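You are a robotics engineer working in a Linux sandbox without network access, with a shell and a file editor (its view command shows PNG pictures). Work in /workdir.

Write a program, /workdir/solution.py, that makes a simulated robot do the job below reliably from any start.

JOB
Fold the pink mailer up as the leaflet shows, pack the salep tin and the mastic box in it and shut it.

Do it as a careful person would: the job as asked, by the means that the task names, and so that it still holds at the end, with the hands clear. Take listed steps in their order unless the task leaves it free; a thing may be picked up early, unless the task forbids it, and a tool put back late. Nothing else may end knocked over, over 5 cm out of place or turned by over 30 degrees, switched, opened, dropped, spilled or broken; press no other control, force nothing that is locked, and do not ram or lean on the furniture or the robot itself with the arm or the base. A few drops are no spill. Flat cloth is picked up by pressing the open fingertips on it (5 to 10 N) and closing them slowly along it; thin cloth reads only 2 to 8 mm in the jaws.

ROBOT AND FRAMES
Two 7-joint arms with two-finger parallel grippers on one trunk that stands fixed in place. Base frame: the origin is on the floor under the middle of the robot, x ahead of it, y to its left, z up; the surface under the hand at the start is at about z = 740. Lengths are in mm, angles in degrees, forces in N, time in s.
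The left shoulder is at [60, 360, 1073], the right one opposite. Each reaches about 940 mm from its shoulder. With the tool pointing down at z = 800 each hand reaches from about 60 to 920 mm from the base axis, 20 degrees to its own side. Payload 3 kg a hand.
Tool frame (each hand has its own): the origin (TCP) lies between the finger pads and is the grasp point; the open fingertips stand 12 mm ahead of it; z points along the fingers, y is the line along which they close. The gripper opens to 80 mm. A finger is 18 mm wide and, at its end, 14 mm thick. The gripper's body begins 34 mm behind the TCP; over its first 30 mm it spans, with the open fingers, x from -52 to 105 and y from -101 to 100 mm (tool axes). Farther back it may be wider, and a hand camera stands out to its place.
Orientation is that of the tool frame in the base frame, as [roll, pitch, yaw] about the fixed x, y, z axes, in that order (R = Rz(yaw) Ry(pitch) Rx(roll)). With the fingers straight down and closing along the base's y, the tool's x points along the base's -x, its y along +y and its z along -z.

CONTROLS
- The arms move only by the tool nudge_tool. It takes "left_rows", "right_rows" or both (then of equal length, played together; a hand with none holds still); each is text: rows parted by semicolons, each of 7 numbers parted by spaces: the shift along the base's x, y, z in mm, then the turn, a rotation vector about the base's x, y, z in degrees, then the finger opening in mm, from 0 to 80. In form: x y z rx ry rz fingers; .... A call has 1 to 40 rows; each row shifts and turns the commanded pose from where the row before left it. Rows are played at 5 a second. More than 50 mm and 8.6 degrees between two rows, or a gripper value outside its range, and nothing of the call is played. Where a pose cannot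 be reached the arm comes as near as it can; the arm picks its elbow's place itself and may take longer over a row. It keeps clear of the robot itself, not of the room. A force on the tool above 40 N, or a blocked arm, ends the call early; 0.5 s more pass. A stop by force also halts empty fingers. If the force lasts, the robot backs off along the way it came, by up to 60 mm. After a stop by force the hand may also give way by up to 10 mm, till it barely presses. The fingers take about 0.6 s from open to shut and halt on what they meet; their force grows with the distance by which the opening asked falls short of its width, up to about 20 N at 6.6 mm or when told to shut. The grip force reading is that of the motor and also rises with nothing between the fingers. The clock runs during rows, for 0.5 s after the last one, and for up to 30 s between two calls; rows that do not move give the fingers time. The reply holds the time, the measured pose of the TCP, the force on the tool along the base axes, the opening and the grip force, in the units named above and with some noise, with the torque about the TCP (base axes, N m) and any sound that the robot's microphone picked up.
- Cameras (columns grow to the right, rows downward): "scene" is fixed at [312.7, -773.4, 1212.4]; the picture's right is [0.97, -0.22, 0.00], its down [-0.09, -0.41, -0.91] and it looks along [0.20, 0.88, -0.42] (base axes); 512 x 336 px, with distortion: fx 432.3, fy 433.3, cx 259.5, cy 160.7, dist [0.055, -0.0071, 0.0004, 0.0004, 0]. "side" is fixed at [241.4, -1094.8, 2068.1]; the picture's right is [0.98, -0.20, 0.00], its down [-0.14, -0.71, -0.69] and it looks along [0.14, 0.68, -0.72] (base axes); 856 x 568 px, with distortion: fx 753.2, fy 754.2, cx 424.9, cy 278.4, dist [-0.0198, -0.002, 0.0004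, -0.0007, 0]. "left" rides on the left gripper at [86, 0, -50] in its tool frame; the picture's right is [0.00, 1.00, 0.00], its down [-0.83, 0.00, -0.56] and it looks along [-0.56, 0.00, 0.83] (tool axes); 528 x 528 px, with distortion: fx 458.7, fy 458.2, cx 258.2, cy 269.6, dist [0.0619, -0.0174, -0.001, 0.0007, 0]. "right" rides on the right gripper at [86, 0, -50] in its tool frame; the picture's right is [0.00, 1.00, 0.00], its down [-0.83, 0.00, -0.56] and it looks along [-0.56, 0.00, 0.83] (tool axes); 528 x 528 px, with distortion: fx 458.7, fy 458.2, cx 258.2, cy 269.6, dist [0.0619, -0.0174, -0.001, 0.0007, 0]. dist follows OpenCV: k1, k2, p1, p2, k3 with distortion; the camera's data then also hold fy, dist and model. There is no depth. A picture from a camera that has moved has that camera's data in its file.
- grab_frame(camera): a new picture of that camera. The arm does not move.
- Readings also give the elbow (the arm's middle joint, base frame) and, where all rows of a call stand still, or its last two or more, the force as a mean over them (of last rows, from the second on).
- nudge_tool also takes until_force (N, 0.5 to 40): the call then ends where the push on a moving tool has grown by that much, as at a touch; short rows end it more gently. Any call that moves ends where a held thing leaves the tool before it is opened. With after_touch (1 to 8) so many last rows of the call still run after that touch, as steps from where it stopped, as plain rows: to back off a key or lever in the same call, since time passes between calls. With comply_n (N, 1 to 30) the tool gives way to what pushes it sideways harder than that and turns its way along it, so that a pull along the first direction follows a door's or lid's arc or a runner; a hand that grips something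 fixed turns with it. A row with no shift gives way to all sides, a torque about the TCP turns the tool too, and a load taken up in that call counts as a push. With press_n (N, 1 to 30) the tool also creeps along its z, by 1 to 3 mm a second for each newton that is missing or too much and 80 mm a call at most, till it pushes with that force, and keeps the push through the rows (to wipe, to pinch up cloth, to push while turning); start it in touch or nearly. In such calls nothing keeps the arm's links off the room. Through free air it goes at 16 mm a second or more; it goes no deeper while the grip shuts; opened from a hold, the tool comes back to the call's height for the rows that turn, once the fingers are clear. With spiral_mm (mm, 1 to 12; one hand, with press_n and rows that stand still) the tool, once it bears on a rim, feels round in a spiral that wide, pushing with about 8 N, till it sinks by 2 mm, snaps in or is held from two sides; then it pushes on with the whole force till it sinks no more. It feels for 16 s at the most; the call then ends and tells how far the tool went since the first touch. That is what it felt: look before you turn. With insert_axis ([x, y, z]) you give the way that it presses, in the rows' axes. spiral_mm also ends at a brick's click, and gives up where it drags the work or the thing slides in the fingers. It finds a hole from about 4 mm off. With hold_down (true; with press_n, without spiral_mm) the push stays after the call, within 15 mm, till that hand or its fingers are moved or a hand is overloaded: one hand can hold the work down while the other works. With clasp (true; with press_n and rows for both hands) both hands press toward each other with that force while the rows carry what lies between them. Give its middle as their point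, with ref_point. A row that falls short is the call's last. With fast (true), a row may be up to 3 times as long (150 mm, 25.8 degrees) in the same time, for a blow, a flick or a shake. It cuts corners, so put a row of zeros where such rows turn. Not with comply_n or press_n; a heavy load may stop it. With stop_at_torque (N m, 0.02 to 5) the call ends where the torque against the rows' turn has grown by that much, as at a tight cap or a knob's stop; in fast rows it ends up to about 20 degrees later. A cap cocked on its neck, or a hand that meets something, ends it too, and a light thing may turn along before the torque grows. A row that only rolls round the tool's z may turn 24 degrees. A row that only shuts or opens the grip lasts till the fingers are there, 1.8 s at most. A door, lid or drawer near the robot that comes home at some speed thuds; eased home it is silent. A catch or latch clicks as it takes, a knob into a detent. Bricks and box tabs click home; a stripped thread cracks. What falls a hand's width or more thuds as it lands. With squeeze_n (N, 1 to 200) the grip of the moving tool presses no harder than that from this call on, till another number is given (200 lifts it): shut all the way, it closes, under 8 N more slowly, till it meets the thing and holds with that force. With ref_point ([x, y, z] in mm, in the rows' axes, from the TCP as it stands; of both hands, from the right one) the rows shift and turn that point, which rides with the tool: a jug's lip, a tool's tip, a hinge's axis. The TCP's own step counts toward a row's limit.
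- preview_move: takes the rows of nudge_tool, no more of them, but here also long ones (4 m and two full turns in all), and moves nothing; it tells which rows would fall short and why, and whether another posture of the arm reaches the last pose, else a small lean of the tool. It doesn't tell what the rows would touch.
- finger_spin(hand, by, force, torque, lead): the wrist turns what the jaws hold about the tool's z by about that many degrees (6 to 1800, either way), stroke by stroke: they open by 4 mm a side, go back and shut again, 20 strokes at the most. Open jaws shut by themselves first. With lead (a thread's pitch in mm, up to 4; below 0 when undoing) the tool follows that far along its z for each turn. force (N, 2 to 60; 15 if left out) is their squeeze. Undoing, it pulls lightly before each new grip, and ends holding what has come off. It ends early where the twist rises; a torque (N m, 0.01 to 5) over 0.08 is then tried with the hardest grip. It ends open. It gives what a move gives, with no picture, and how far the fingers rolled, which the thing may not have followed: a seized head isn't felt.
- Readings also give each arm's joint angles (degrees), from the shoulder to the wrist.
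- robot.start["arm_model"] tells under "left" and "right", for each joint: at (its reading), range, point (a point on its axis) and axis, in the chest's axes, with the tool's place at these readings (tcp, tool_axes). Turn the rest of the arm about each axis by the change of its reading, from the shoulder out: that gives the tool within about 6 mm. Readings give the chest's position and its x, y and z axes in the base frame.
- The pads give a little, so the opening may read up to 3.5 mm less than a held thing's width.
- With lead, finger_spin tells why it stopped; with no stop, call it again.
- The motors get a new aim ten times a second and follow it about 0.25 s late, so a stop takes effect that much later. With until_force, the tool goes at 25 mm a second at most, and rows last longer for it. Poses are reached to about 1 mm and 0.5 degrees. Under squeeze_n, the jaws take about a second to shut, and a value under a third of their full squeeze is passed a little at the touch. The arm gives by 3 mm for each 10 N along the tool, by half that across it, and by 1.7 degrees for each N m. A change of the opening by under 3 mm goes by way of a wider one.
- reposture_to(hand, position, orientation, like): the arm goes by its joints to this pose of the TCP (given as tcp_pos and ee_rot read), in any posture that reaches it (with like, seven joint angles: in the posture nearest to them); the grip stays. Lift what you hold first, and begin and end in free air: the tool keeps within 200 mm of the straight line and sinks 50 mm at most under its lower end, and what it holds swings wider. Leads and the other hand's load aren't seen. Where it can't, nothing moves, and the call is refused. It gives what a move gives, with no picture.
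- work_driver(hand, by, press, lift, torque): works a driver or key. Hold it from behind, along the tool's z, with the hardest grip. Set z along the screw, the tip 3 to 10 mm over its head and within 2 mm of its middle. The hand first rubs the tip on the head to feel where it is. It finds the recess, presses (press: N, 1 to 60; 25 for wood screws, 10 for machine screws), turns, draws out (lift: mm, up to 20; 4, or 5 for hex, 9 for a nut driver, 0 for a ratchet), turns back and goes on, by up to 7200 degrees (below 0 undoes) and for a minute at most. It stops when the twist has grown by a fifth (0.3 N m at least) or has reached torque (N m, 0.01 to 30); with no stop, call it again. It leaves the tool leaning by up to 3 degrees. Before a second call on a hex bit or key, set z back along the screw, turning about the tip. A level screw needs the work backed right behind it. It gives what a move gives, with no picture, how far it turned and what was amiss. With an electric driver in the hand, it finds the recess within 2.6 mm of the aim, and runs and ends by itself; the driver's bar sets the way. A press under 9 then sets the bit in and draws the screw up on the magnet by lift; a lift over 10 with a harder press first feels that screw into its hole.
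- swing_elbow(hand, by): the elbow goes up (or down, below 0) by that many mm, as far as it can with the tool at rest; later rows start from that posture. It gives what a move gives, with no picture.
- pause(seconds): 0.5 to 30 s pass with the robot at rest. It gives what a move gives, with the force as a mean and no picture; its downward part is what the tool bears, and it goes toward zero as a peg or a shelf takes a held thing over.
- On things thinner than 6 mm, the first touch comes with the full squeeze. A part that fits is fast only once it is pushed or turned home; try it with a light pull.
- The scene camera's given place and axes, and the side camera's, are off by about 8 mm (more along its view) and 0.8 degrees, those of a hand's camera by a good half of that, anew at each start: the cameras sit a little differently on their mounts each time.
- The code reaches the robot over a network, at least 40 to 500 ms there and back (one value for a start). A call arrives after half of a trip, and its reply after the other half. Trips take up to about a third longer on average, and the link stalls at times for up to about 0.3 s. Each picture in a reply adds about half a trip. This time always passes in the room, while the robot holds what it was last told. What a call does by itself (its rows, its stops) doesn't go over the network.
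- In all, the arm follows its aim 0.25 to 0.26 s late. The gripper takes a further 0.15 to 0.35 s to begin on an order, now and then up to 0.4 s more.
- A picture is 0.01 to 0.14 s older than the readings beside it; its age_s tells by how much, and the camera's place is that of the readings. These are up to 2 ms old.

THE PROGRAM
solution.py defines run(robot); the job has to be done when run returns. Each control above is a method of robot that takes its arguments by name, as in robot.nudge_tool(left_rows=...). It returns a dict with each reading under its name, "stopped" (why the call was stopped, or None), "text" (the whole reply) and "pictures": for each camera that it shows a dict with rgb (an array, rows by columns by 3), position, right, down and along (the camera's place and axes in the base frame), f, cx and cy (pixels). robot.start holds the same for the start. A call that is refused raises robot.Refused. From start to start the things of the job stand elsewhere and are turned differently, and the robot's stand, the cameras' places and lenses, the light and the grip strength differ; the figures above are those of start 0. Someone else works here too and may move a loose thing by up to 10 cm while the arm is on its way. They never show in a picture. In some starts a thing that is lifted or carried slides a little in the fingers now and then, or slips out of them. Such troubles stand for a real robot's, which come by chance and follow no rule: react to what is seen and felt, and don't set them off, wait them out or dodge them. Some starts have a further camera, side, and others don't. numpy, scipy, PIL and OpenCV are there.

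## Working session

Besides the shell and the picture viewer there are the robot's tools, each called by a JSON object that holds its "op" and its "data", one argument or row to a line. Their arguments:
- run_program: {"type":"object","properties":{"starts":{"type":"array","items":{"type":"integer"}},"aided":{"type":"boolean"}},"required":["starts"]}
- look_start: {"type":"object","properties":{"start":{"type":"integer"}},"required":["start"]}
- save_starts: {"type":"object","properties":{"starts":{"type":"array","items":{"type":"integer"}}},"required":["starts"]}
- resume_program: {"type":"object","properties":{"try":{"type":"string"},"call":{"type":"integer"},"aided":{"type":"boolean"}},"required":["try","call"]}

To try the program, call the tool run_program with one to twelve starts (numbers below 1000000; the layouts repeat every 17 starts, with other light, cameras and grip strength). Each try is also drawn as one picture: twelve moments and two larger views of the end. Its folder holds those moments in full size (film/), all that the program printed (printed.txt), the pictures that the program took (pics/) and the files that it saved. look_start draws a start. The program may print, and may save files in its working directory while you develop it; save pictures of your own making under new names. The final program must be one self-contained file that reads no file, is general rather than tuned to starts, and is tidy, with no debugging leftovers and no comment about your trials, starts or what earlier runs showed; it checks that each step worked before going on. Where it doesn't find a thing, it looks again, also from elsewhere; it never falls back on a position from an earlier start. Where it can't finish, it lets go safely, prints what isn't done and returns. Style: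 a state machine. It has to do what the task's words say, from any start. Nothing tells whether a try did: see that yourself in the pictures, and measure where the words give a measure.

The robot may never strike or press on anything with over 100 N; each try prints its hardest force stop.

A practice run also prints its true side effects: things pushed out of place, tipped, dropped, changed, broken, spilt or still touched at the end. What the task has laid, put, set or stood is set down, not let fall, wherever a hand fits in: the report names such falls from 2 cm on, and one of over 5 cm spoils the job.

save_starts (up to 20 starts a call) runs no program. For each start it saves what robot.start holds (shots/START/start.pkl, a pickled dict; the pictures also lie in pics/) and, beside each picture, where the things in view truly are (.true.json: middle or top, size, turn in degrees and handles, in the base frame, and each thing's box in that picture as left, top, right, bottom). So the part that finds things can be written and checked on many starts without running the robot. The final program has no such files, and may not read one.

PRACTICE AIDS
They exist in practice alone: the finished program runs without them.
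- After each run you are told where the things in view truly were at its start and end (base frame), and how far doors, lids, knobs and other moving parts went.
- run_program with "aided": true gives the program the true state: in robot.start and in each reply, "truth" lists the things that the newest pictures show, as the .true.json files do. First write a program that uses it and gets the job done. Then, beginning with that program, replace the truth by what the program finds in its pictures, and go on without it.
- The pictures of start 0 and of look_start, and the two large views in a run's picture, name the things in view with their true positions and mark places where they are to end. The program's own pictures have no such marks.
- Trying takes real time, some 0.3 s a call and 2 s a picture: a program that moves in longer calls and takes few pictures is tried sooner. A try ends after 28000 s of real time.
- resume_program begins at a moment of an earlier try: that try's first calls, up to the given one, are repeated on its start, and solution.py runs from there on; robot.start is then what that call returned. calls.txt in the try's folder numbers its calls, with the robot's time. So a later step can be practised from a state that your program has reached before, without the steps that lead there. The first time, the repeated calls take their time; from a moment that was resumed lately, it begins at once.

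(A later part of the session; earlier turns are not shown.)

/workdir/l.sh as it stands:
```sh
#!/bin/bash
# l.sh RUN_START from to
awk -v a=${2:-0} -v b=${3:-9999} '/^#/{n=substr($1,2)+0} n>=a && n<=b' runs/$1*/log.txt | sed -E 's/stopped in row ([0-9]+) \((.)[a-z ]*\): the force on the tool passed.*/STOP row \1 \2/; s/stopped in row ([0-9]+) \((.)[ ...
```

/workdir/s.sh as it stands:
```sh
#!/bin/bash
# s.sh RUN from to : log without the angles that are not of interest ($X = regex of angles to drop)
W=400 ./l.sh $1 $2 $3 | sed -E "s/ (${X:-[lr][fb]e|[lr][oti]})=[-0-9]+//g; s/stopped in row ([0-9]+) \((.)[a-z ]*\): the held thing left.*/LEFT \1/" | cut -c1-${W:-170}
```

```bash
cd /workdir; grep -h -o "heard:[a-z, ]*" runs/057*/log.txt | sort | uniq -c; for s in 13 8 12; do echo "== $s"; X='F|[lr][fb]e|[lr][otiw]' W=130 ./s.sh 057_start$s | grep -E "^[0-9]+ (steer_lid|shut_lid|reopen_lid)|SETB" | head -${N:-44}; done
```

```text
     15 heard: click, click
== 13
413 steer_lid R[4.3 80.5 166.9] f[-0.6 0.1 0.7] g79 | B=84 LID=-19 T=55 | m 512 -58 y-92 
414 steer_lid R[2.6 -20.8 144.9] f[-0.0 1.0 1.9] g79 | B=91 LID=38 T=55 | m 511 -59 y-92 
415 steer_lid R[1.1 -18.5 134.4] f[-0.0 0.7 0.3] g72 | B=91 LID=39 T=66 | m 509 -60 y-93 
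416 steer_lid R[1.1 -18.5 129.8] f[0.1 -0.7 1.9] g68 | B=91 LID=39 T=77 | m 509 -60 y-93 
417 steer_lid R[1.4 -17.8 124.8] f[0.1 0.0 2.7] g65 | B=91 LID=40 T=88 | m 509 -60 y-93 
418 steer_lid R[0.5 -15.2 119.3] f[-1.1 1.5 2.2] g61 | B=91 LID=40 T=100 | m 509 -60 y-93 
419 steer_lid R[1.5 -11.5 115.6] f[-0.3 -0.7 3.4] g57 | B=91 LID=40 T=110 | m 509 -60 y-93 
420 steer_lid R[1.2 -6.6 112.1] f[0.5 -0.2 1.3] g54 | B=91 LID=40 T=119 | m 509 -60 y-93 
421 steer_lid R[1.6 -13.5 96.0] f[1.3 0.6 2.6] g54 | B=91 LID=53 T=122 | m 509 -60 y-93 
422 steer_lid R[1.8 -16.9 89.4] f[1.5 0.3 4.9] g56 | B=91 LID=62 T=119 | m 509 -60 y-93 
423 steer_lid R[1.8 -19.2 88.2] f[-0.8 2.2 5.6] g57 | B=91 LID=68 T=115 | m 509 -60 y-93 
424 steer_lid R[2.3 -36.6 96.1] f[0.9 2.7 2.3] g55 | LID=79 T=97 | m 505 -62 y-96 
425 shut_lid R[2.5 -39.4 91.9] f[0.8 -0.0 1.9] g54 | LID=80 T=97 | m 505 -62 y-96 
426 shut_lid R[2.6 -40.1 89.5] f[-1.6 1.6 2.3] g54 | LID=83 T=95 | m 505 -62 y-96 
427 shut_lid R[2.6 -40.4 86.3] f[-1.0 1.6 3.3] g54 | LID=86 T=93 | m 505 -62 y-96 
428 shut_lid R[2.6 -40.5 83.4] f[0.5 0.8 1.5] g54 | LID=89 T=90 | m 505 -62 y-96 
429 shut_lid R[2.6 -40.4 80.9] f[1.1 -0.4 3.7] g54 | LID=91 T=88 | m 505 -62 y-96 
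430 shut_lid R[2.6 -40.2 79.9] f[2.7 -1.9 8.6] g53 | LID=91 T=88 | m 505 -62 y-96 
431 shut_lid R[2.6 -39.7 79.0] f[4.1 -3.8 13.8] g52 | LID=91 T=88 | m 505 -62 y-96 
432 shut_lid | LID=91 T=88 | m 505 -62 y-96 
433 shut_lid R[2.6 -40.7 98.9] f[0.9 0.4 -0.5] g54 | LID=91 T=88 | m 505 -62 y-96 
434 shut_lid R[2.2 -40.5 159.8] f[0.0 -0.3 -0.2] g54 | B=91 LID=91 T=88 | m 505 -62 y-96 
436 shut_lid | LID=91 T=88 | m 505 -62 y-96 
== 8
415 steer_lid L[0.7 79.4 169.6] f[-0.0 0.3 -1.2] g79 | B=84 LID=-17 T=52 | m 542 59 y-92 
416 steer_lid L[1.9 -20.0 145.4] f[0.1 1.4 1.9] g79 | B=91 LID=37 T=53 | m 542 59 y-91 
417 steer_lid L[2.3 -12.7 142.6] f[-1.4 0.9 2.1] g72 | B=91 LID=34 T=60 | m 535 60 y-90 STOP row 3 r
420 steer_lid L[2.0 -15.4 136.4] f[-0.1 0.6 1.8] g72 | B=91 LID=36 T=70 | m 535 60 y-90 
421 steer_lid L[1.7 -16.3 130.3] f[-0.2 0.5 1.1] g68 | B=91 LID=38 T=80 | m 535 60 y-90 
422 steer_lid L[2.1 -11.1 126.6] f[0.3 14.6 2.4] g75 | B=91 LID=30 T=86 | m 533 61 y-89 
423 steer_lid L[2.1 -2.3 124.7] f[-5.7 1.7 10.7] g64 | B=91 LID=25 T=104 | m 527 62 y-88 
424 steer_lid L[2.2 -2.0 122.6] f[-8.1 -4.2 16.1] g61 | B=91 LID=26 T=108 | m 528 62 y-88 
425 steer_lid L[2.6 4.4 121.2] f[-7.9 -3.0 21.5] g60 | B=84 LID=34 T=109 | m 528 62 y-88 
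426 steer_lid L[2.0 -4.8 109.7] f[-8.1 -10.2 29.4] g60 | B=84 LID=45 T=109 | m 528 61 y-88 
427 steer_lid L[2.0 -3.1 112.8] f[-0.6 0.7 5.7] g57 | B=84 LID=42 T=112 | m 528 61 y-88 STOP row 4 l
SETBACK a hand met something in its way
448 reopen_lid L[-133.9 -15.5 148.8] f[0.3 0.1 0.0] g0 | LID=18 | m 529 66 y-89 
449 reopen_lid L[-68.8 -16.6 149.4] f[0.1 0.6 0.8] g0 | LID=18 T=62 | m 529 66 y-89 
450 reopen_lid L[-73.6 122.7 151.6] f[0.6 0.4 6.0] g0 | B=84 LID=-38 T=48 | m 532 66 y-91 
451 reopen_lid L[-73.7 122.7 151.6] f[0.1 0.2 4.2] g0 | B=84 LID=-38 T=48 | m 532 66 y-91 
452 reopen_lid L[-140.6 24.8 172.8] f[0.1 0.5 -1.8] g0 | B=84 | m 532 66 y-91 
457 steer_lid L[-5.8 81.1 179.7] f[-3.3 11.3 19.1] g80 | B=91 LID=-38 T=110 | m 537 65 y-95 
458 steer_lid L[-4.4 37.6 198.4] f[1.2 0.8 5.9] g80 | B=91 LID=-12 T=76 | m 537 65 y-95 STOP row 10 l
SETBACK a hand met something in its way
479 steer_lid L[-1.5 59.6 175.2] f[-0.4 -0.3 0.1] g79 | B=91 LID=-12 T=62 | m 546 64 y-92 
480 steer_lid L[-0.7 -24.1 143.0] f[0.7 2.8 1.4] g79 | B=91 LID=42 T=62 | m 546 64 y-92 
481 steer_lid L[0.4 -19.4 130.6] f[-0.5 -0.1 2.5] g71 | B=91 LID=41 T=67 | m 543 66 y-90 
482 steer_lid L[1.0 -20.0 126.2] f[-1.2 0.9 1.1] g69 | B=91 LID=42 T=76 | m 543 66 y-90 
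483 steer_lid L[0.4 -18.9 121.2] f[0.6 -0.8 2.1] g65 | B=91 LID=43 T=87 | m 543 66 y-90 
484 steer_lid L[0.4 -16.1 116.1] f[-1.3 -0.4 1.6] g62 | B=91 LID=44 T=98 | m 543 66 y-90 
485 steer_lid L[0.7 -13.9 112.8] f[-0.4 -0.2 1.6] g59 | B=91 LID=45 T=107 | m 543 66 y-90 
486 steer_lid L[0.7 -9.8 108.6] f[1.3 -2.5 2.8] g55 | B=91 LID=46 T=117 | m 543 66 y-90 
487 steer_lid L[0.8 -16.6 94.3] f[-0.9 -0.5 4.7] g55 | B=91 LID=56 T=118 | m 543 66 y-90 
488 steer_lid L[1.0 -18.5 90.0] f[-1.2 -3.0 6.6] g55 | B=91 LID=63 T=117 | m 543 66 y-90 
489 steer_lid L[1.1 -21.0 88.1] f[0.6 -1.3 8.1] g56 | B=91 LID=69 T=112 | m 543 66 y-90 
490 steer_lid L[0.2 -39.8 95.0] f[0.3 2.2 1.3] g55 | LID=81 T=96 | m 539 68 y-88 
491 shut_lid L[-0.0 -42.2 89.5] f[2.2 1.0 2.6] g55 | LID=84 T=94 | m 539 68 y-88 
492 shut_lid L[0.1 -42.5 87.0] f[0.6 -0.6 1.9] g55 | LID=86 T=93 | m 539 68 y-88 
493 shut_lid L[-0.4 -42.7 83.4] f[1.7 0.9 0.7] g55 | LID=90 T=90 | m 539 68 y-88 
494 shut_lid L[-0.1 -42.8 81.6] f[-0.1 -0.6 3.0] g55 | LID=91 T=88 | m 539 68 y-88 
495 shut_lid L[-0.3 -42.5 80.3] f[-1.3 -2.5 9.0] g54 | LID=91 T=88 | m 539 68 y-88 
496 shut_lid L[-0.3 -42.5 79.8] f[0.3 -2.3 12.5] g54 | LID=91 T=88 | m 539 68 y-88 
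497 shut_lid | LID=91 T=88 | m 539 68 y-88 
498 shut_lid L[-0.3 -43.2 99.6] f[0.3 0.1 -0.4] g55 | LID=91 T=88 | m 539 68 y-88 
499 shut_lid L[0.8 -43.4 159.5] f[0.7 0.1 0.3] g55 | B=91 LID=91 T=88 | m 539 68 y-88 
501 shut_lid | LID=91 T=88 | m 539 68 y-88 
== 12
SETBACK the look afterwards does not show it done
450 steer_lid R[-1.2 79.6 165.7] f[0.5 -0.0 -0.3] g80 | B=84 LID=-18 T=57 | m 504 -60 y-90 
451 steer_lid R[0.1 -22.4 143.5] f[-1.5 1.1 2.7] g80 | B=91 LID=40 T=56 | m 504 -60 y-90 
452 steer_lid R[-0.5 -17.9 133.8] f[0.3 0.7 2.5] g73 | B=91 LID=39 T=66 | m 501 -62 y-91 
453 steer_lid R[-1.3 -18.3 128.2] f[-0.2 -0.0 1.6] g69 | B=91 LID=40 T=77 | m 500 -62 y-92 
454 steer_lid R[-1.7 -17.3 123.3] f[-1.2 -0.6 1.6] g65 | B=91 LID=41 T=89 | m 500 -62 y-92 
455 steer_lid R[-0.4 -5.8 120.0] f[4.6 6.0 3.7] g64 | B=91 LID=31 T=108 | m 495 -63 y-94 
456 steer_lid R[-2.9 -6.0 115.0] f[0.1 -1.1 2.6] g57 | B=91 LID=37 T=117 | m 495 -64 y-94 LEFT 3
461 steer_lid R[-2.9 -6.8 115.3] f[0.7 1.5 0.9] g58 | B=91 LID=37 T=116 | m 495 -64 y-94 
462 steer_lid R[-3.8 -4.0 111.3] f[-1.1 -0.3 2.4] g54 | B=91 LID=38 T=124 | m 495 -64 y-94 
463 steer_lid R[-4.7 -11.6 96.3] f[-0.3 -3.8 6.2] g54 | B=91 LID=51 T=125 | m 495 -64 y-94 
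464 steer_lid R[-4.0 -12.9 90.6] f[-0.5 -0.8 6.8] g54 | B=91 LID=59 T=126 | m 495 -64 y-94 
465 steer_lid R[-4.3 -14.6 89.9] f[-1.0 2.0 11.2] g56 | B=91 LID=63 T=124 | m 495 -64 y-94 
466 steer_lid R[-4.7 -9.2 110.6] f[0.7 0.3 6.9] g56 | B=91 LID=51 T=113 | m 495 -65 y-92 STOP row 7 r
SETBACK a hand met something in its way
488 reopen_lid R[135.5 -31.2 121.9] f[0.6 -0.2 0.7] g0 | | m 499 -64 y-91 
489 reopen_lid R[70.3 -32.8 120.4] f[1.4 -2.2 2.1] g0 | LID=35 T=74 | m 499 -64 y-91 
490 reopen_lid R[76.4 114.4 143.0] f[1.2 -0.5 1.4] g0 | B=84 LID=-45 T=72 | m 504 -64 y-88 
491 reopen_lid R[76.4 114.4 142.9] f[0.8 -0.5 1.5] g0 | B=84 LID=-45 T=72 | m 504 -64 y-88 
492 reopen_lid R[141.0 20.1 165.8] f[0.5 0.7 -1.1] g0 | B=84 | m 504 -64 y-88 
497 steer_lid R[-0.7 67.6 170.6] f[-0.2 -0.3 0.7] g79 | B=84 LID=-9 T=72 | m 504 -64 y-88 
498 steer_lid R[-1.5 -24.7 140.8] f[1.1 1.5 1.2] g79 | B=91 LID=43 T=72 | m 504 -64 y-88 
499 steer_lid R[-2.0 -19.9 124.1] f[-0.4 -0.3 2.1] g72 | B=91 LID=43 T=74 | m 503 -65 y-88 
500 steer_lid R[-1.4 -18.8 120.6] f[0.4 -0.0 2.2] g68 | B=91 LID=43 T=84 | m 503 -65 y-89 
501 steer_lid R[-1.1 -17.9 117.2] f[-1.2 -1.1 1.7] g64 | B=91 LID=45 T=91 | m 502 -65 y-89 
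502 steer_lid R[-1.6 -16.1 113.4] f[0.9 -0.9 1.2] g62 | B=91 LID=46 T=100 | m 502 -65 y-89 
503 steer_lid R[-2.3 -12.6 111.0] f[-0.4 -0.2 1.4] g58 | B=91 LID=45 T=110 | m 502 -65 y-89 
504 steer_lid R[-2.0 -10.1 108.4] f[0.8 -1.4 2.6] g54 | B=91 LID=46 T=117 | m 501 -65 y-89 
505 steer_lid R[-1.6 -17.9 93.7] f[-1.9 1.9 3.4] g54 | B=91 LID=58 T=117 | m 501 -65 y-89 
506 steer_lid R[-1.3 -21.3 86.9] f[-1.4 -2.8 5.7] g54 | B=91 LID=68 T=115 | m 501 -65 y-89 
507 steer_lid R[-1.2 -23.2 85.3] f[0.3 0.5 8.7] g55 | B=91 LID=73 T=110 | m 501 -65 y-89 
508 steer_lid R[-0.2 -39.7 92.6] f[-0.5 -0.8 -0.2] g54 | LID=84 T=94 | m 496 -68 y-92 
509 shut_lid R[0.0 -42.2 88.1] f[-1.3 0.3 0.9] g54 | LID=85 T=94 | m 496 -68 y-92 
510 shut_lid R[-0.3 -42.2 85.4] f[0.6 -0.8 2.6] g54 | LID=87 T=92 | m 496 -68 y-92 
511 shut_lid R[-0.2 -42.5 82.9] f[-0.4 -1.0 2.1] g54 | LID=90 T=90 | m 496 -68 y-92 
512 shut_lid R[-0.4 -42.1 80.7] f[3.0 -2.0 5.4] g53 | LID=91 T=88 | m 496 -68 y-92 
513 shut_lid R[-0.4 -42.3 79.9] f[2.5 -1.6 11.3] g54 | LID=91 T=88 | m 496 -68 y-92 
514 shut_lid | LID=91 T=88 | m 496 -68 y-92 
515 shut_lid R[-0.6 -43.2 100.5] f[-0.9 -1.4 0.4] g54 | LID=91 T=88 | m 496 -68 y-92 
516 shut_lid R[-1.7 -41.7 161.4] f[-0.5 -0.7 -1.1] g54 | B=91 LID=91 T=88 | m 496 -68 y-92 
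518 shut_lid | LID=91 T=88 | m 496 -68 y-92 
```

```bash
cd /workdir; ls; wc -l src/*.py dev/*.py; cat src/a_base.py
```

```text
__pycache__
a.sh
b.sh
d.sh
dd.sh
dev
dry.py
dry2.py
gaps.py
l.sh
m.py
old
pics
runs
s.sh
shots
solution.py
src
start0
t1.py
t10.py
t2.py
t3.py
t4.py
t5.py
t6.py
t7.py
t8.py
t9.py
   125 src/a_base.py
   430 src/b_model.py
   142 src/c_arms.py
   829 src/d_job.py
    56 dev/aid.py
   156 dev/core.py
    23 dev/data.py
    44 dev/dbg.py
    16 dev/e1.py
    30 dev/e2.py
    13 dev/e3.py
    33 dev/e4.py
    40 dev/e5.py
    36 dev/e6.py
    34 dev/e7.py
    35 dev/e8.py
    31 dev/e8b.py
    24 dev/e9.py
    26 dev/ev.py
   123 dev/j1.py
   122 dev/j2.py
    46 dev/j3.py
    54 dev/j4.py
   313 dev/job.py
    34 dev/k.py
    85 dev/lib.py
   165 dev/model.py
    57 dev/s1.py
    43 dev/s2.py
    65 dev/s3.py
    36 dev/search.py
     6 dev/sub.py
    25 dev/v1.py
    16 dev/v2.py
    13 dev/v3.py
    18 dev/v4.py
    12 dev/v5.py
    21 dev/v6.py
    16 dev/vis.py
    13 dev/x1.py
     8 dev/x2.py
    19 dev/x3.py
     4 dev/x4.py
     9 dev/x5.py
     4 dev/x6.py
     2 dev/y1.py
     4 dev/y2.py
    17 dev/y3.py
  3473 total
"""Folds the pink mailer up, packs the salep tin and the mastic box in it and shuts the lid.

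Lengths are in mm, angles in degrees, forces in N. The hand cameras find everything: a jointed model of each
thing is fitted to its coloured outline. A state machine runs the steps and looks at the result of each.
"""
import re
from collections import Counter, namedtuple
from collections.abc import Callable
from contextlib import suppress
from dataclasses import dataclass, replace
from functools import cached_property, partial
from itertools import product

import cv2
import numpy as np
from scipy.spatial.transform import Rotation

TABLE = 740.0
LEFT, RIGHT = -1, 1
NAME = {LEFT: 'left', RIGHT: 'right'}


class Setback(Exception):
    """A step did not come off."""


def require(condition, otherwise):
    if not condition:
        raise Setback(otherwise)


# ---------------------------------------------------------------------------------------------- geometry

def vec(*v):
    return np.array(v, float)


def sin(a):
    return np.sin(np.radians(a))


def cos(a):
    return np.cos(np.radians(a))


def heading(x, y):
    return np.degrees(np.arctan2(y, x))


def wrap(a, middle=0.0):
    return (a - middle + 180) % 360 - 180 + middle


def sweep(start, end, steps):
    return np.linspace(start, end, steps + 1)[1:]


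UPRIGHT = Rotation.from_euler('x', 180, degrees=True)


def attitude(az, lean, tilt):
    """The camera's side of the hand faces az; the fingers point towards it by lean and to its left by tilt."""
    return Rotation.from_euler('ZYX', [az, -lean, tilt], degrees=True) * UPRIGHT


@dataclass(frozen=True)
class Pose:
    """A pose of the tool and, unless it is to stay as it is, the opening of its fingers."""
    p: np.ndarray
    az: float
    lean: float = 0.0
    tilt: float = 0.0
    grip: float = None

    @property
    def R(self):
        return attitude(self.az, self.lean, self.tilt)

    def moved(self, d):
        return replace(self, p=self.p + d)

    def up(self, dz):
        return self.moved(vec(0, 0, dz))

    def drawn_back(self, d):
        return self.moved(self.R.apply([0, 0, -d]))

    def opened(self, grip):
        return replace(self, grip=grip)

    def flipped(self):
        """The same places for the fingers, with the camera on the other side."""
        return replace(self, az=self.az + 180, lean=-self.lean, tilt=-self.tilt)


@dataclass(frozen=True)
class Frame:
    """A place on the table. In the mailer's, x runs along the long side of its floor and y towards the lid."""
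    x: float
    y: float
    yaw: float

    def along(self, x, y, z=0.0):
        return vec(x * cos(self.yaw) - y * sin(self.yaw), x * sin(self.yaw) + y * cos(self.yaw), z)

    def point(self, x, y, z=0.0):
        return vec(self.x, self.y, TABLE) + self.along(x, y, z)

    def local(self, p):
        return Frame(0, 0, -self.yaw).along(*(p - vec(self.x, self.y, TABLE)))

    def turned(self, by):
        return replace(self, yaw=self.yaw + by)

    def towards(self, other, k):
        return Frame(self.x + k * (other.x - self.x), self.y + k * (other.y - self.y),
                     self.yaw + k * wrap(other.yaw - self.yaw))

    def pose(self, side, at, az, lean=0.0, tilt=0.0, grip=None, ref=(0, 0, 0)):
        """The pose that brings the tool's point ref to at; written for the right, mirrored for the left."""
        pose = Pose(self.point(side * at[0], at[1], at[2]), self.yaw + (az if side == RIGHT else 180 - az),
                    lean, side * tilt, grip)
        return pose.moved(-pose.R.apply(vec(ref[0], side * ref[1], ref[2])))
```

```bash
cd /workdir; cat src/b_model.py
```

```text
# ---------------------------------------------------------------------------------------------- the things

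CARD = 3.0
SKIN = CARD / 2
HALF_X, HALF_Y = 88.3, 56.6
FRONT, BACK, LID, TUCK = 57.6, 57.8, 109.8, 51.3
SIDE, ROLL, STRIP = 58.1, 6.7, 120.2
EAR_X, WING_X = 85.0, 77.0
ITEM_HEIGHT = 17.0
GRIP_HEIGHT = 17.0


def rotation(axis, angle):
    return cv2.Rodrigues(np.radians(angle) * axis)[0]


class Part:
    """A flat piece of a thing: its outline as it lies on the table, and the crease by which it hangs on its parent."""

    def __init__(self, outline, parent=None, crease=(0, 0), bulge=0.0):
        self.outline = np.array(outline, np.float32)
        if cv2.contourArea(self.outline, True) < 0:
            self.outline = self.outline[::-1].copy()
        self.parent, self.bulge = parent, bulge
        self.crease = vec(*crease, 0)
        self.axis = np.cross(np.sign(self.crease), (0, 0, 1))
        self.corner = self.outline.min(0) - 2
        self.raster = np.zeros(np.ceil(2 * (self.outline.max(0) + 2 - self.corner)).astype(int)[::-1], np.uint8)
        cv2.fillPoly(self.raster, [np.round(2 * (self.outline - self.corner)).astype(np.int32)], 1)

    def contains(self, points):
        column, row = np.clip(np.round(2 * (points - self.corner)), 0, np.array(self.raster.shape[::-1]) - 1).astype(int).T
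        return self.raster[row, column] > 0

    def border(self):
        """Points along the outline, each with its outward direction."""
        for a, b in zip(self.outline, np.roll(self.outline, -1, 0)):
            length = np.linalg.norm(b - a)
            n = round(length / 4)
            for i in range(n):
                yield *(a + (b - a) * (i + 0.5) / n), 0, (b - a)[1] / length, (a - b)[0] / length, 0


class Thing:
    """A thing made of parts, and what is known of its place and of the angles of its creases."""

    def __init__(self, name, tint, width, thickness, parts):
        self.name, self.tint, self.width, self.thickness, self.parts = name, tint, width, thickness, parts
        self.frame, self.floor = None, 0.0
        self.angles = {hinge: 0.0 for hinge in list(parts)[1:]}
        self.loose, self.hints = {}, {}
        border = np.array([(i, *point) for i, part in enumerate(parts.values()) for point in part.border()])
        self.owner, self.border, self.outward = border[:, 0].astype(int), border[:, 1:4], border[:, 4:]
        neighbour = np.array([[cv2.pointPolygonTest(part.outline, tuple(point[:2]), False) > 0 for part in parts.values()]
                              for point in self.border + 0.3 * self.outward])
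        self.creased = neighbour.any(1)
        self.cut = ~self.creased & (thickness == CARD)
        bulges = np.array([part.bulge for part in parts.values()])
        self.bulge = self.creased * bulges[np.maximum(self.owner, neighbour.argmax(1))]

    @property
    def side(self):
        return LEFT if self.frame.y > 0 else RIGHT

    @property
    def flat_corners(self):
        return cv2.convexHull(np.vstack([part.outline for part in self.parts.values()]))[:, 0]

    @property
    def state(self):
        return vec(self.frame.x, self.frame.y, self.frame.yaw, *self.angles.values())

    def adopt(self, state):
        self.frame = Frame(*state[:3])
        self.angles = dict(zip(self.angles, state[3:]))
        self.loose, self.hints = {}, {}

    def expect(self, loose, hints=None):
        """Notes the angles that some creases are about to be folded to, and where others will go along with that."""
        self.loose, self.hints = loose, hints or {}

    def placed(self, state):
        """The rotation and the shift that bring each part from its flat outline to its place."""
        places = {'floor': (rotation(vec(0, 0, 1), state[2]), vec(*state[:2], TABLE + self.floor + self.thickness / 2))}
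        for hinge, angle in zip(self.angles, state[3:]):
            part = self.parts[hinge]
            R, t = places[part.parent]
            turned = R @ rotation(part.axis, angle)
            places[hinge] = turned, t + (R - turned) @ part.crease
        return tuple(np.array(column) for column in zip(*places.values()))


def both_sides(*right_half):
    return list(right_half) + [(-x, y) for x, y in right_half[::-1]]


def make_mailer():
    front, lid, tuck = -HALF_Y - FRONT, HALF_Y + BACK, HALF_Y + BACK + LID
    roll, end = HALF_X + SIDE, HALF_X + STRIP
    notch = [(11 * sin(a), front + 11 * cos(a)) for a in range(90, 0, -30)]
    rounding = [(49.3 + 23 * cos(a), tuck + TUCK - 23 + 23 * sin(a)) for a in np.linspace(0, 90, 6)]
    parts = {'floor': Part(both_sides((HALF_X, -HALF_Y), (HALF_X, HALF_Y))),
             'front': Part(both_sides((EAR_X, -HALF_Y), (EAR_X, front), *notch), 'floor', (0, -HALF_Y)),
             'back': Part(both_sides((EAR_X, HALF_Y), (EAR_X, lid)), 'floor', (0, HALF_Y)),
             'lid': Part(both_sides((WING_X, lid), (WING_X, tuck)), 'back', (0, lid), 0.8),
             'tuck': Part(both_sides((72.3, tuck), *rounding), 'lid', (0, tuck), 0.8)}
    ear = np.array([(EAR_X, 58.7), (133, 58.7), (137, 62.7), (137, 96), (113, 110), (EAR_X, 112.2)])
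    wing = np.array([(WING_X, 117), (84, 118), (92, 121.5), (101, 128.7), (110, 138.4), (118, 149.7), (125.6, 164), (125.6, 200.4), (WING_X, 217)])
    inner = [(roll + ROLL, 53.3), (end, 50.3), (end, 39), (end + 2.8, 39), (end + 2.8, 20), (end, 20)]
    for side in NAME:
        def strip(*far_half):
            return [(side * x, y) for x, y in far_half] + [(side * x, -y) for x, y in far_half[::-1]]

        parts.update({
            ('front ear', side): Part(ear * (side, -1), 'front', (side * EAR_X, 0), 0.8),
            ('back ear', side): Part(ear * (side, 1), 'back', (side * EAR_X, 0), 0.8),
            ('wing', side): Part(wing * (side, 1), 'lid', (side * WING_X, 0)),
            ('outer', side): Part(strip((HALF_X, 57.5), (roll, 57.5)), 'floor', (side * HALF_X, 0)),
            ('top', side): Part(strip((roll, 53.5), (roll + ROLL, 53.3)), ('outer', side), (side * roll, 0), 1.1),
            ('inner', side): Part(strip(*inner), ('top', side), (side * (roll + ROLL), 0), 1.1)})
    return Thing('pink mailer', 'pink', 2 * HALF_Y, CARD, parts)


def make_item(name, tint, length, width, rounding=0.0):
    x, y = length / 2 - rounding, width / 2 - rounding / 3
    return Thing(name, tint, width, ITEM_HEIGHT, {'floor': Part(both_sides((x, -y), (x, y)))})


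# ---------------------------------------------------------------------------------------------- eyes

COARSE = 4
FINGER_BOX = ((-13, 13), (-1, 28), (-34, 14))
HAND_BOXES = (((-25, 25), (-105, 105), (-100, -32)), ((-56, 108), (-22, 22), (-100, -44)), ((-50, 50), (-60, 60), (-260, -100)))


def disc(size):
    return cv2.getStructuringElement(cv2.MORPH_ELLIPSE, (size, size))


def grown(mask, size):
    return cv2.dilate(mask.astype(np.uint8), disc(size)) > 0


def sample(image, points):
    points = points.astype(np.float32).reshape(len(points), -1, 2)
    return cv2.remap(image, points[..., 0], points[..., 1], cv2.INTER_LINEAR)


class View:
    """A picture of a hand camera, freed of distortion and sorted into the colours of the three things."""

    def __init__(self, side, picture, hands):
        self.side, self.hands = side, hands
        self.focal, self.centre = vec(picture['f'], picture['fy']), vec(picture['cx'], picture['cy'])
        self.given = np.array([picture[axis] for axis in ('right', 'down', 'along')]).T, np.array(picture['position'])
        self.axes, self.position = self.given
        K = np.array([[picture['f'], 0, picture['cx']], [0, picture['fy'], picture['cy']], [0, 0, 1]])
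        rgb, dist = np.asarray(picture['rgb'], np.float32), np.array(picture['dist'], float)
        self.in_picture = cv2.undistort(np.ones(rgb.shape[:2], np.float32), K, dist) > 0.99
        red, green, blue = cv2.split(np.log(cv2.GaussianBlur(cv2.undistort(rgb, K, dist), (0, 0), 0.7) + 8))
        r, b = red - green, blue - green
        self.colours = {'pink': (r > 0.23) & (r + 1.5 * b > 0.03) & (b < 0.05),
                        'teal': (r < -0.2) & (b < 0), 'yellow': (b < -0.66) & (r < 0.5)}
        self.maps = {}

    def mounted(self, offset):
        """The camera's axes and position if it sits turned and shifted by offset from where it is said to be."""
        axes, position = self.given
        return axes @ cv2.Rodrigues(np.radians(offset[:3]))[0], position + axes @ offset[3:]

    def project(self, points, camera=None):
        axes, position = camera or (self.axes, self.position)
        seen = (points - position) @ axes
        return self.centre + self.focal * seen[..., :2] / np.maximum(seen[..., 2:], 10)

    def rays(self, pixels):
        return np.insert((pixels - self.centre) / self.focal, 2, 1, axis=-1) @ self.axes.T

    def on_table(self, pixel, height):
        ray = self.rays(pixel)
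        return self.position + ray * (TABLE + height - self.position[2]) / min(ray[2], -0.1)

    def paint(self, canvas, points, scale=1):
        corners = np.clip((self.project(points) + 0.5) / scale - 0.5, -2000, 2000)
        cv2.fillConvexPoly(canvas, cv2.convexHull((16 * corners).astype(np.int32)), 1, shift=4)

    @cached_property
    def free(self):
        """Where the picture is not hidden by a hand."""
        hidden = np.zeros(self.in_picture.shape, np.uint8)
        for side, hand in self.hands.items():
            finger = np.array(list(product(*FINGER_BOX))) + (0, hand.grip / 2, 0)
            others = [np.array(list(product(*box))) for box in HAND_BOXES] if side != self.side else []
            for corners in [finger, finger * (1, -1, 1)] + others:
                self.paint(hidden, hand.p + hand.R.apply(corners))
        return ~grown((hidden > 0) | ~self.in_picture, 7)

    def map(self, tint):
        """The picture as +1 on the colour and -1 off it, where that can be told, and the same at a small size."""
        if tint not in self.maps:
            mask, known = self.colours[tint].astype(np.uint8), self.free
            if tint == 'pink':
                known = known & ~grown(self.colours['teal'] | self.colours['yellow'], 9)
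            else:
                mask = cv2.morphologyEx(cv2.morphologyEx(mask, cv2.MORPH_OPEN, disc(2)), cv2.MORPH_CLOSE, disc(9))
                for contour in cv2.findContours(mask, cv2.RETR_EXTERNAL, cv2.CHAIN_APPROX_SIMPLE)[0]:
                    cv2.fillConvexPoly(mask, cv2.convexHull(contour), 1)
            signed = (2.0 * mask - 1).astype(np.float32)
            small = cv2.resize(np.where(known, signed, mask).astype(np.float32), None, fx=1 / COARSE, fy=1 / COARSE,
                               interpolation=cv2.INTER_AREA)
            self.maps[tint] = cv2.GaussianBlur(signed, (0, 0), 0.8), known.astype(np.float32), small
        return self.maps[tint]


class Edges:
    """The points of a thing's border at which a view should show its colour end, and by how many mm it misses them."""

    def __init__(self, thing, state, view, reach):
        R, t = thing.placed(state)
        owner, border, outward = thing.owner, thing.border, thing.outward
        eye = np.einsum('kji,kj->ki', R, view.position - t)
        sight = eye[owner] - border
        distance, beyond, above = np.linalg.norm(sight, axis=1), (sight * outward).sum(1), sight[:, 2]
        face = np.outer(np.sign(above), (0, 0, thing.thickness / 2))
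        local = border + face * np.select([thing.creased, thing.cut | (beyond < 0)], [0, 1], -1)[:, None]

        def placed(points):
            return np.einsum('nij,nj->ni', R[owner], points) + t[owner]

        def shift_to(points):
            return view.project(placed(points)) - pixels

        pixels = view.project(placed(local))
        scale = view.focal[0] / np.maximum((placed(local) - view.position) @ view.axes[:, 2], 10)
        normal = shift_to(local + np.cross(outward, (0, 0, 1)))[:, ::-1] * (1, -1)
        normal *= (np.sign((shift_to(local + outward) * normal).sum(1)) / (np.linalg.norm(normal, axis=1) + 1e-9))[:, None]
        cut_shows = thing.cut & ((shift_to(border - face) * normal).sum(1) > 2)
        millimetre = normal * scale[:, None]

        behind = np.full(len(owner), np.inf)
        for probe in (1.0, 3.0):
            rays = view.rays(pixels + probe * millimetre)
            rays /= np.linalg.norm(rays, axis=1, keepdims=True)
            for i, part in enumerate(thing.parts.values()):
                along = rays @ R[i]
                depth = -eye[i, 2] / (along[:, 2] + 1e-9)
                hit = (depth > 0) & (owner != i) & part.contains(eye[i, :2] + depth[:, None] * along[:, :2])
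                behind[hit] = np.minimum(behind, depth)[hit]
        signed, known, _ = view.map(thing.tint)
        self.expected = ((np.isinf(behind) | cut_shows & (behind > distance + 10))
                         & (np.abs(above) > 0.06 * distance) & (sample(known, pixels)[:, 0] > 0.9))

        steps = np.arange(-reach, reach + 0.1, 0.5)
        start = pixels + thing.bulge[:, None] * millimetre
        profile = sample(signed, start[:, None] + steps[:, None] * millimetre[:, None])
        before, after = profile[:, :-1], profile[:, 1:]
        ends = np.where((before > 0) & (after <= 0), steps[:-1] + 0.5 * before / (np.abs(before - after) + 1e-9), np.inf)
        self.miss = np.where(self.expected, ends[np.arange(len(ends)), np.abs(ends).argmin(1)], np.inf)
        found = np.isfinite(self.miss)
        self.view, self.owner, self.local = view, owner[found], local[found]
        self.target = pixels[found] + self.miss[found, None] * millimetre[found]
        self.gauge = normal[found] / scale[found, None]
        self.pixels = start

    def misses(self, places, camera=None):
        R, t = places
        points = np.einsum('nij,nj->ni', R[self.owner], self.local) + t[self.owner]
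        return ((self.view.project(points, camera) - self.target) * self.gauge).sum(1)


def cover(thing, state, views):
    """By how many small pixels the thing, in that state, covers more of its colour than of anything else."""
    lift = vec(0, 0, thing.thickness / 2)
    solids = []
    for part, R, t in zip(thing.parts.values(), *thing.placed(state)):
        middle = part.outline @ R[:, :2].T + t
        solids.append(np.vstack([middle + R @ lift, middle - R @ lift]) if thing.thickness > CARD else middle)
    total = 0.0
    for view in views:
        small = view.map(thing.tint)[2]
        canvas = np.zeros(small.shape, np.float32)
        for solid in solids:
            view.paint(canvas, solid, COARSE)
        total += np.vdot(canvas, small)
    return total


def climb(score, state, indices, steps):
    """Changes one entry of the state at a time, by ever smaller steps, for as long as the score grows."""
    best = score(state)
    for step in steps:
        for _ in range(8):
            before = best
            for i, change in product(indices, (step, -step)):
                trial = state + np.eye(len(state))[i] * change / (2 if i == 2 else 1)
                value = score(trial)
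                if value > best:
                    state, best = trial, value
            if best == before:
                break
    return state


def least_squares_step(misses, values, prior, spread):
    """One Gauss-Newton step that gives little weight to far misses and keeps the values near their prior."""
    now = misses(values)
    if len(now) < 8:
        return values
    slopes = np.array([misses(values + 0.01 * unit) - now for unit in np.eye(len(values))]).T / 0.01
    weights = 0.5 / (1 + (now / max(0.7, 1.5 * np.median(np.abs(now)))) ** 2)
    matrix = slopes.T @ (slopes * weights[:, None]) + np.diag(spread ** -2.0)
    return values - np.linalg.solve(matrix, slopes.T @ (weights * now) + (values - prior) / spread ** 2)


class Eyes:
    """Fits the models of the things to views: first roughly by area, then finely by their edges."""

    def __init__(self):
        self.offsets = dict.fromkeys(NAME, np.zeros(6))
        self.calibrated = False

    @property
    def tolerance(self):
        return 1.5 if self.calibrated else 12.0

    def view(self, side, picture, hands):
        view = View(side, picture, hands)
        if self.calibrated:
            view.axes, view.position = view.mounted(self.offsets[side])
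        return view

    def fit(self, thing, state, views, spread, margins=(6, 3, 1.5, 1)):
        free, prior, state = spread > 0, state, state.copy()
        for margin in margins:
            edges = [Edges(thing, state, view, self.tolerance + margin) for view in views]

            def misses(values):
                state[free] = values
                places = thing.placed(state)
                return np.concatenate([edge.misses(places) for edge in edges])

            for _ in range(2):
                state[free] = least_squares_step(misses, state[free], prior[free], spread[free])
        return state

    def agreement(self, thing, state, views):
        """How many of the border's points are where the views show them, and how many should be."""
        edges = [Edges(thing, state, view, self.tolerance) for view in views]
        return sum(len(edge.owner) for edge in edges), sum(edge.expected.sum() for edge in edges)

    def accept(self, thing, state, views, least):
        """Takes the state as true if the views bear out most of its border, and at least this share of all."""
        agreeing, expected = self.agreement(thing, state, views)
        if agreeing < max(0.65 * expected, least * np.sum(~thing.creased)):
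            return False
        thing.adopt(state)
        return True

    def blobs(self, thing, views):
        """The places of the largest patches of the thing's colour."""
        for view in views:
            _, _, stats, centres = cv2.connectedComponentsWithStats((view.map(thing.tint)[2] > 0).astype(np.uint8))
            for k in np.argsort(-stats[1:, cv2.CC_STAT_AREA])[:2] + 1:
                if stats[k, cv2.CC_STAT_AREA] > 20:
                    yield view.on_table(COARSE * (centres[k] + 0.5), thing.floor + thing.thickness)

    def find(self, thing, views):
        """Searches the views for a thing, wherever it is, with its creases as they were last seen."""
        def score(state):
            return cover(thing, state, views)

        thing.floor = 0.0
        angles, middle = vec(*thing.angles.values()), thing.flat_corners.mean(0)
        guesses = [climb(score, vec(*(spot - Frame(0, 0, yaw).along(*middle))[:2], yaw, *angles), range(3), (30,))
                   for spot in self.blobs(thing, views) for yaw in range(0, 360 if thing.angles else 180, 30)]
        if not guesses:
            return False
        state = max((climb(score, guess, range(3), (16, 8, 4, 2)) for guess in sorted(guesses, key=score)[-4:]), key=score)
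        return self.accept(thing, self.fit(thing, state, views, vec(30, 30, 30, *0 * angles)), views, 0.5)

    def follow(self, thing, views):
        """Measures a thing that is near where it was, with the creases that have been worked on at any angle."""
        old = thing.state
        new = vec(*old[:3], *{**thing.angles, **thing.hints, **thing.loose}.values())
        loose = [3 + i for i, hinge in enumerate(thing.angles) if hinge in thing.loose]

        def score(state):
            return cover(thing, state, views) - 0.1 * np.abs(state - new).sum()

        def support(state):
            agreeing, expected = self.agreement(thing, state, views)
            return 3 * agreeing - expected - 0.2 * np.abs(state - new)[3:].sum()

        state = climb(score, new, range(3), (16, 8, 4))
        if loose:
            state = max((vec(*state[:3], *(old + k * (new - old))[3:]) for k in np.linspace(0, 1, 6)), key=score)
        state = climb(score, state, [0, 1, 2] + loose, (12, 6, 3, 1.5))
        R, t = thing.placed(state)
        lying = (R[1:, 2, 2] > cos(1)) & (t[1:, 2] < t[0, 2] + 1)
        spread = vec(30, 30, 30, *np.where(lying, 0, 1.5))
        spread[loose] = 6
        state = self.fit(thing, state, views, spread)
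        for i in set(loose) - {2 + list(thing.parts).index(part.parent or 'floor') for part in thing.parts.values()}:
            state = max((state + change * np.eye(len(state))[i] for change in range(-30, 16, 3)), key=support)
        return self.accept(thing, self.fit(thing, state, views, spread, (1, 1)), views, 0.15)

    def calibrate(self, thing, views):
        """Fits the place of the flat blank together with the offsets of both cameras."""
        state = vec(*thing.state[:3], *np.zeros(len(thing.angles)))
        state = climb(lambda trial: cover(thing, trial, views), state, range(3), (16, 8, 4, 2))
        values = prior = vec(*state[:3], *np.zeros(12))
        spread = vec(30, 30, 30, *[1, 1, 1, 6, 6, 6] * 2)
        for reach in (14, 12, 8, 5, 3, 2, 2):
            edges = [Edges(thing, state, view, reach) for view in views]

            def misses(values):
                state[:3] = values[:3]
                self.offsets = dict(zip(NAME, values[3:].reshape(2, 6)))
                places = thing.placed(state)
                return np.concatenate([e.misses(places, e.view.mounted(self.offsets[e.view.side])) for e in edges])

            for _ in range(2):
                values = least_squares_step(misses, values, prior, spread)
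            misses(values)
            for view in views:
                view.axes, view.position = view.mounted(self.offsets[view.side])
        self.calibrated = True
        self.calibrated = self.accept(thing, state, views, 1.0)
```

```bash
cd /workdir; cat src/c_arms.py
```

```text
# ---------------------------------------------------------------------------------------------- arms

DOWN = [0, 0, -1]
TIP, FINGER = 12.4, 14.0
INNER_EDGE, OUTER_EDGE = (-9, 0, TIP), (9, 0, TIP)
ELBOW_UP = (0, 0, 0, 135, 0, 45, -90)
ELBOW_IN = (90, 70, -97, 132, 73, 84, -134)
ELBOW_OUT = (-80, 30, 90, 135, -38, 52, -58)


def rest(side):
    return Pose(vec(540, -330 * side, TABLE + 230), -90 * side)


class Arms:
    """Moves the hands along ways (lists of poses) and keeps track of what they were last told."""

    def __init__(self, robot):
        self.robot = robot
        self.reply = robot.start
        self.holding = {}
        self.aim = {side: self.measured(side).opened(float(np.clip(round(self.opening(side)), 0, 80)))
                    for side in NAME}

    def read(self, side, what):
        return np.array(self.reply[f'{NAME[side]}_{what}'], float)

    def force(self, side):
        return self.read(side, 'force')

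    def opening(self, side):
        return float(self.read(side, 'opening'))

    def measured(self, side):
        turn = Rotation.from_euler('xyz', self.read(side, 'ee_rot'), degrees=True) * UPRIGHT.inv()
        az, pitch, tilt = turn.as_euler('ZYX', degrees=True)
        return Pose(self.read(side, 'tcp_pos'), wrap(az, -120 * side), -pitch, tilt)

    def picture(self, side):
        return self.robot.grab_frame(camera=NAME[side])['pictures'][NAME[side]]

    def wait(self, seconds):
        self.reply = self.robot.pause(seconds=seconds)

    def rows(self, side, way, step, turn):
        """The rows that lead along a way, the number of the pose that each heads for, and the last pose."""
        here, rows, targets = self.aim[side], [], []
        for k, goal in enumerate(way):
            goal = replace(goal, az=wrap(goal.az, -120 * side), grip=here.grip if goal.grip is None else goal.grip)
            shift = goal.p - here.p
            angles = vec(here.az, here.lean, here.tilt)
            swing = vec(goal.az, goal.lean, goal.tilt) - angles
            n = int(max(1, np.ceil(max(np.linalg.norm(shift) / step, np.abs(swing).sum() / turn) - 1e-6)))
            for i in range(n):
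                before, after = attitude(*angles + swing * i / n), attitude(*angles + swing * (i + 1) / n)
                rows.append([*shift / n, *(after * before.inv()).as_rotvec(degrees=True), goal.grip])
                targets.append(k)
            here = goal
        return rows, targets, here

    def move(self, ways, step=45.0, turn=8.0, wait=0, **options):
        """Plays a way for each hand named, then wait rows at rest. Gives what is left of the ways after a stop."""
        plans = {side: self.rows(side, way, step, turn) for side, way in ways.items()}
        n = max(len(rows) for rows, _, _ in plans.values()) + wait
        for rows, targets, end in plans.values():
            targets += targets[-1:] * (n - len(rows))
            rows += [[0] * 6 + [end.grip]] * (n - len(rows))
        for i in range(0, n, 40):
            text = {f'{NAME[side]}_rows': ';'.join(' '.join(f'{v:.3f}' for v in row) for row in rows[i:i + 40])
                    for side, (rows, _, _) in plans.items()}
            self.reply = self.robot.nudge_tool(**text, **options)
            if self.reply['stopped']:
                row = re.search(r'stopped in row (\d+)', self.reply['text'])
                row = min(i + (int(row[1]) - 1 if row else 0), n - 1)
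                for side in NAME:
                    self.aim[side] = self.measured(side).opened(
                        plans[side][0][row][6] if side in plans else self.aim[side].grip)
                return {side: ways[side][targets[row]:] for side, (_, targets, _) in plans.items()}
        for side, (_, _, end) in plans.items():
            self.aim[side] = end.up(self.measured(side).p[2] - end.p[2]) if 'press_n' in options else end
        return {}

    def go(self, ways, **options):
        """Moves to the end of the ways, and goes on after a stop unless a free hand has run into something."""
        for _ in range(4):
            ways = self.move(ways, **options)
            if not ways:
                return
            side = LEFT if '(left hand)' in self.reply['text'] else RIGHT
            if 'force on the tool passed' in self.reply['text'] and side not in self.holding:
                break
            for holder, push in self.holding.items():
                if holder not in ways:
                    self.bear(holder, push)
        raise Setback('a hand met something in its way')

    def grip(self, side, opening, wait=2, **options):
        self.go({side: [self.aim[side].opened(opening)]}, wait=wait, **options)

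    def bear(self, side, push, tries=9):
        """Edges on until the hand pushes with the given force."""
        for _ in range(tries):
            miss = push + self.force(side)
            if np.linalg.norm(miss) < 1.5 + 0.05 * np.linalg.norm(push):
                return
            shift = 0.35 * miss
            self.move({side: [self.aim[side].moved(shift * min(1, 4 / np.linalg.norm(shift)))]}, step=1.5, wait=3)

    def hold(self, side, pose, force, sideways=0):
        """Comes down on the card at pose and stays pressed on it."""
        self.holding[side] = vec(0, 0, -force) + sideways
        self.go({side: [pose.up(z) for z in (17, 10, 6, 4, 2)]}, step=8, wait=3)
        self.bear(side, self.holding[side])
        require(abs(self.measured(side).p[2] - pose.p[2]) < 8, 'the card is not where the hand was to hold it')

    def touch(self, side, pose):
        """Sets the fingertips lightly on the table at pose."""
        self.go({side: [pose.up(z) for z in (13, 6, 3, 1, -0.5)]}, step=12, wait=3)
        for _ in range(6):
            if self.force(side)[2] > 1.5:
                return
            self.go({side: [self.aim[side].up(-1)]}, wait=3)

    def let_go(self, side):
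        """Takes a holding hand off the card, up and outwards."""
        at, out = self.aim[side], vec(0, -side, 0)
        self.go({side: [at.up(12), at.up(35).moved(30 * out), at.up(70).moved(130 * out)]})
        del self.holding[side]

    def way_home(self, side):
        x, y, z = self.aim[side].p
        return [replace(self.aim[side], p=vec(x, (y + rest(side).p[1]) / 2, max(z, TABLE + 150))), rest(side)]

    def settle(self, side, posture=ELBOW_UP):
        """Brings the hand to its resting place and the arm into the given posture."""
        home = rest(side)
        self.go({side: self.way_home(side)})
        if np.abs(self.read(side, 'joint angles') - posture)[[1, 4]].max() > 10:
            self.reply = self.robot.reposture_to(hand=NAME[side], position=home.p.tolist(), like=list(posture),
                                                 orientation=home.R.as_euler('xyz', degrees=True).tolist())
```

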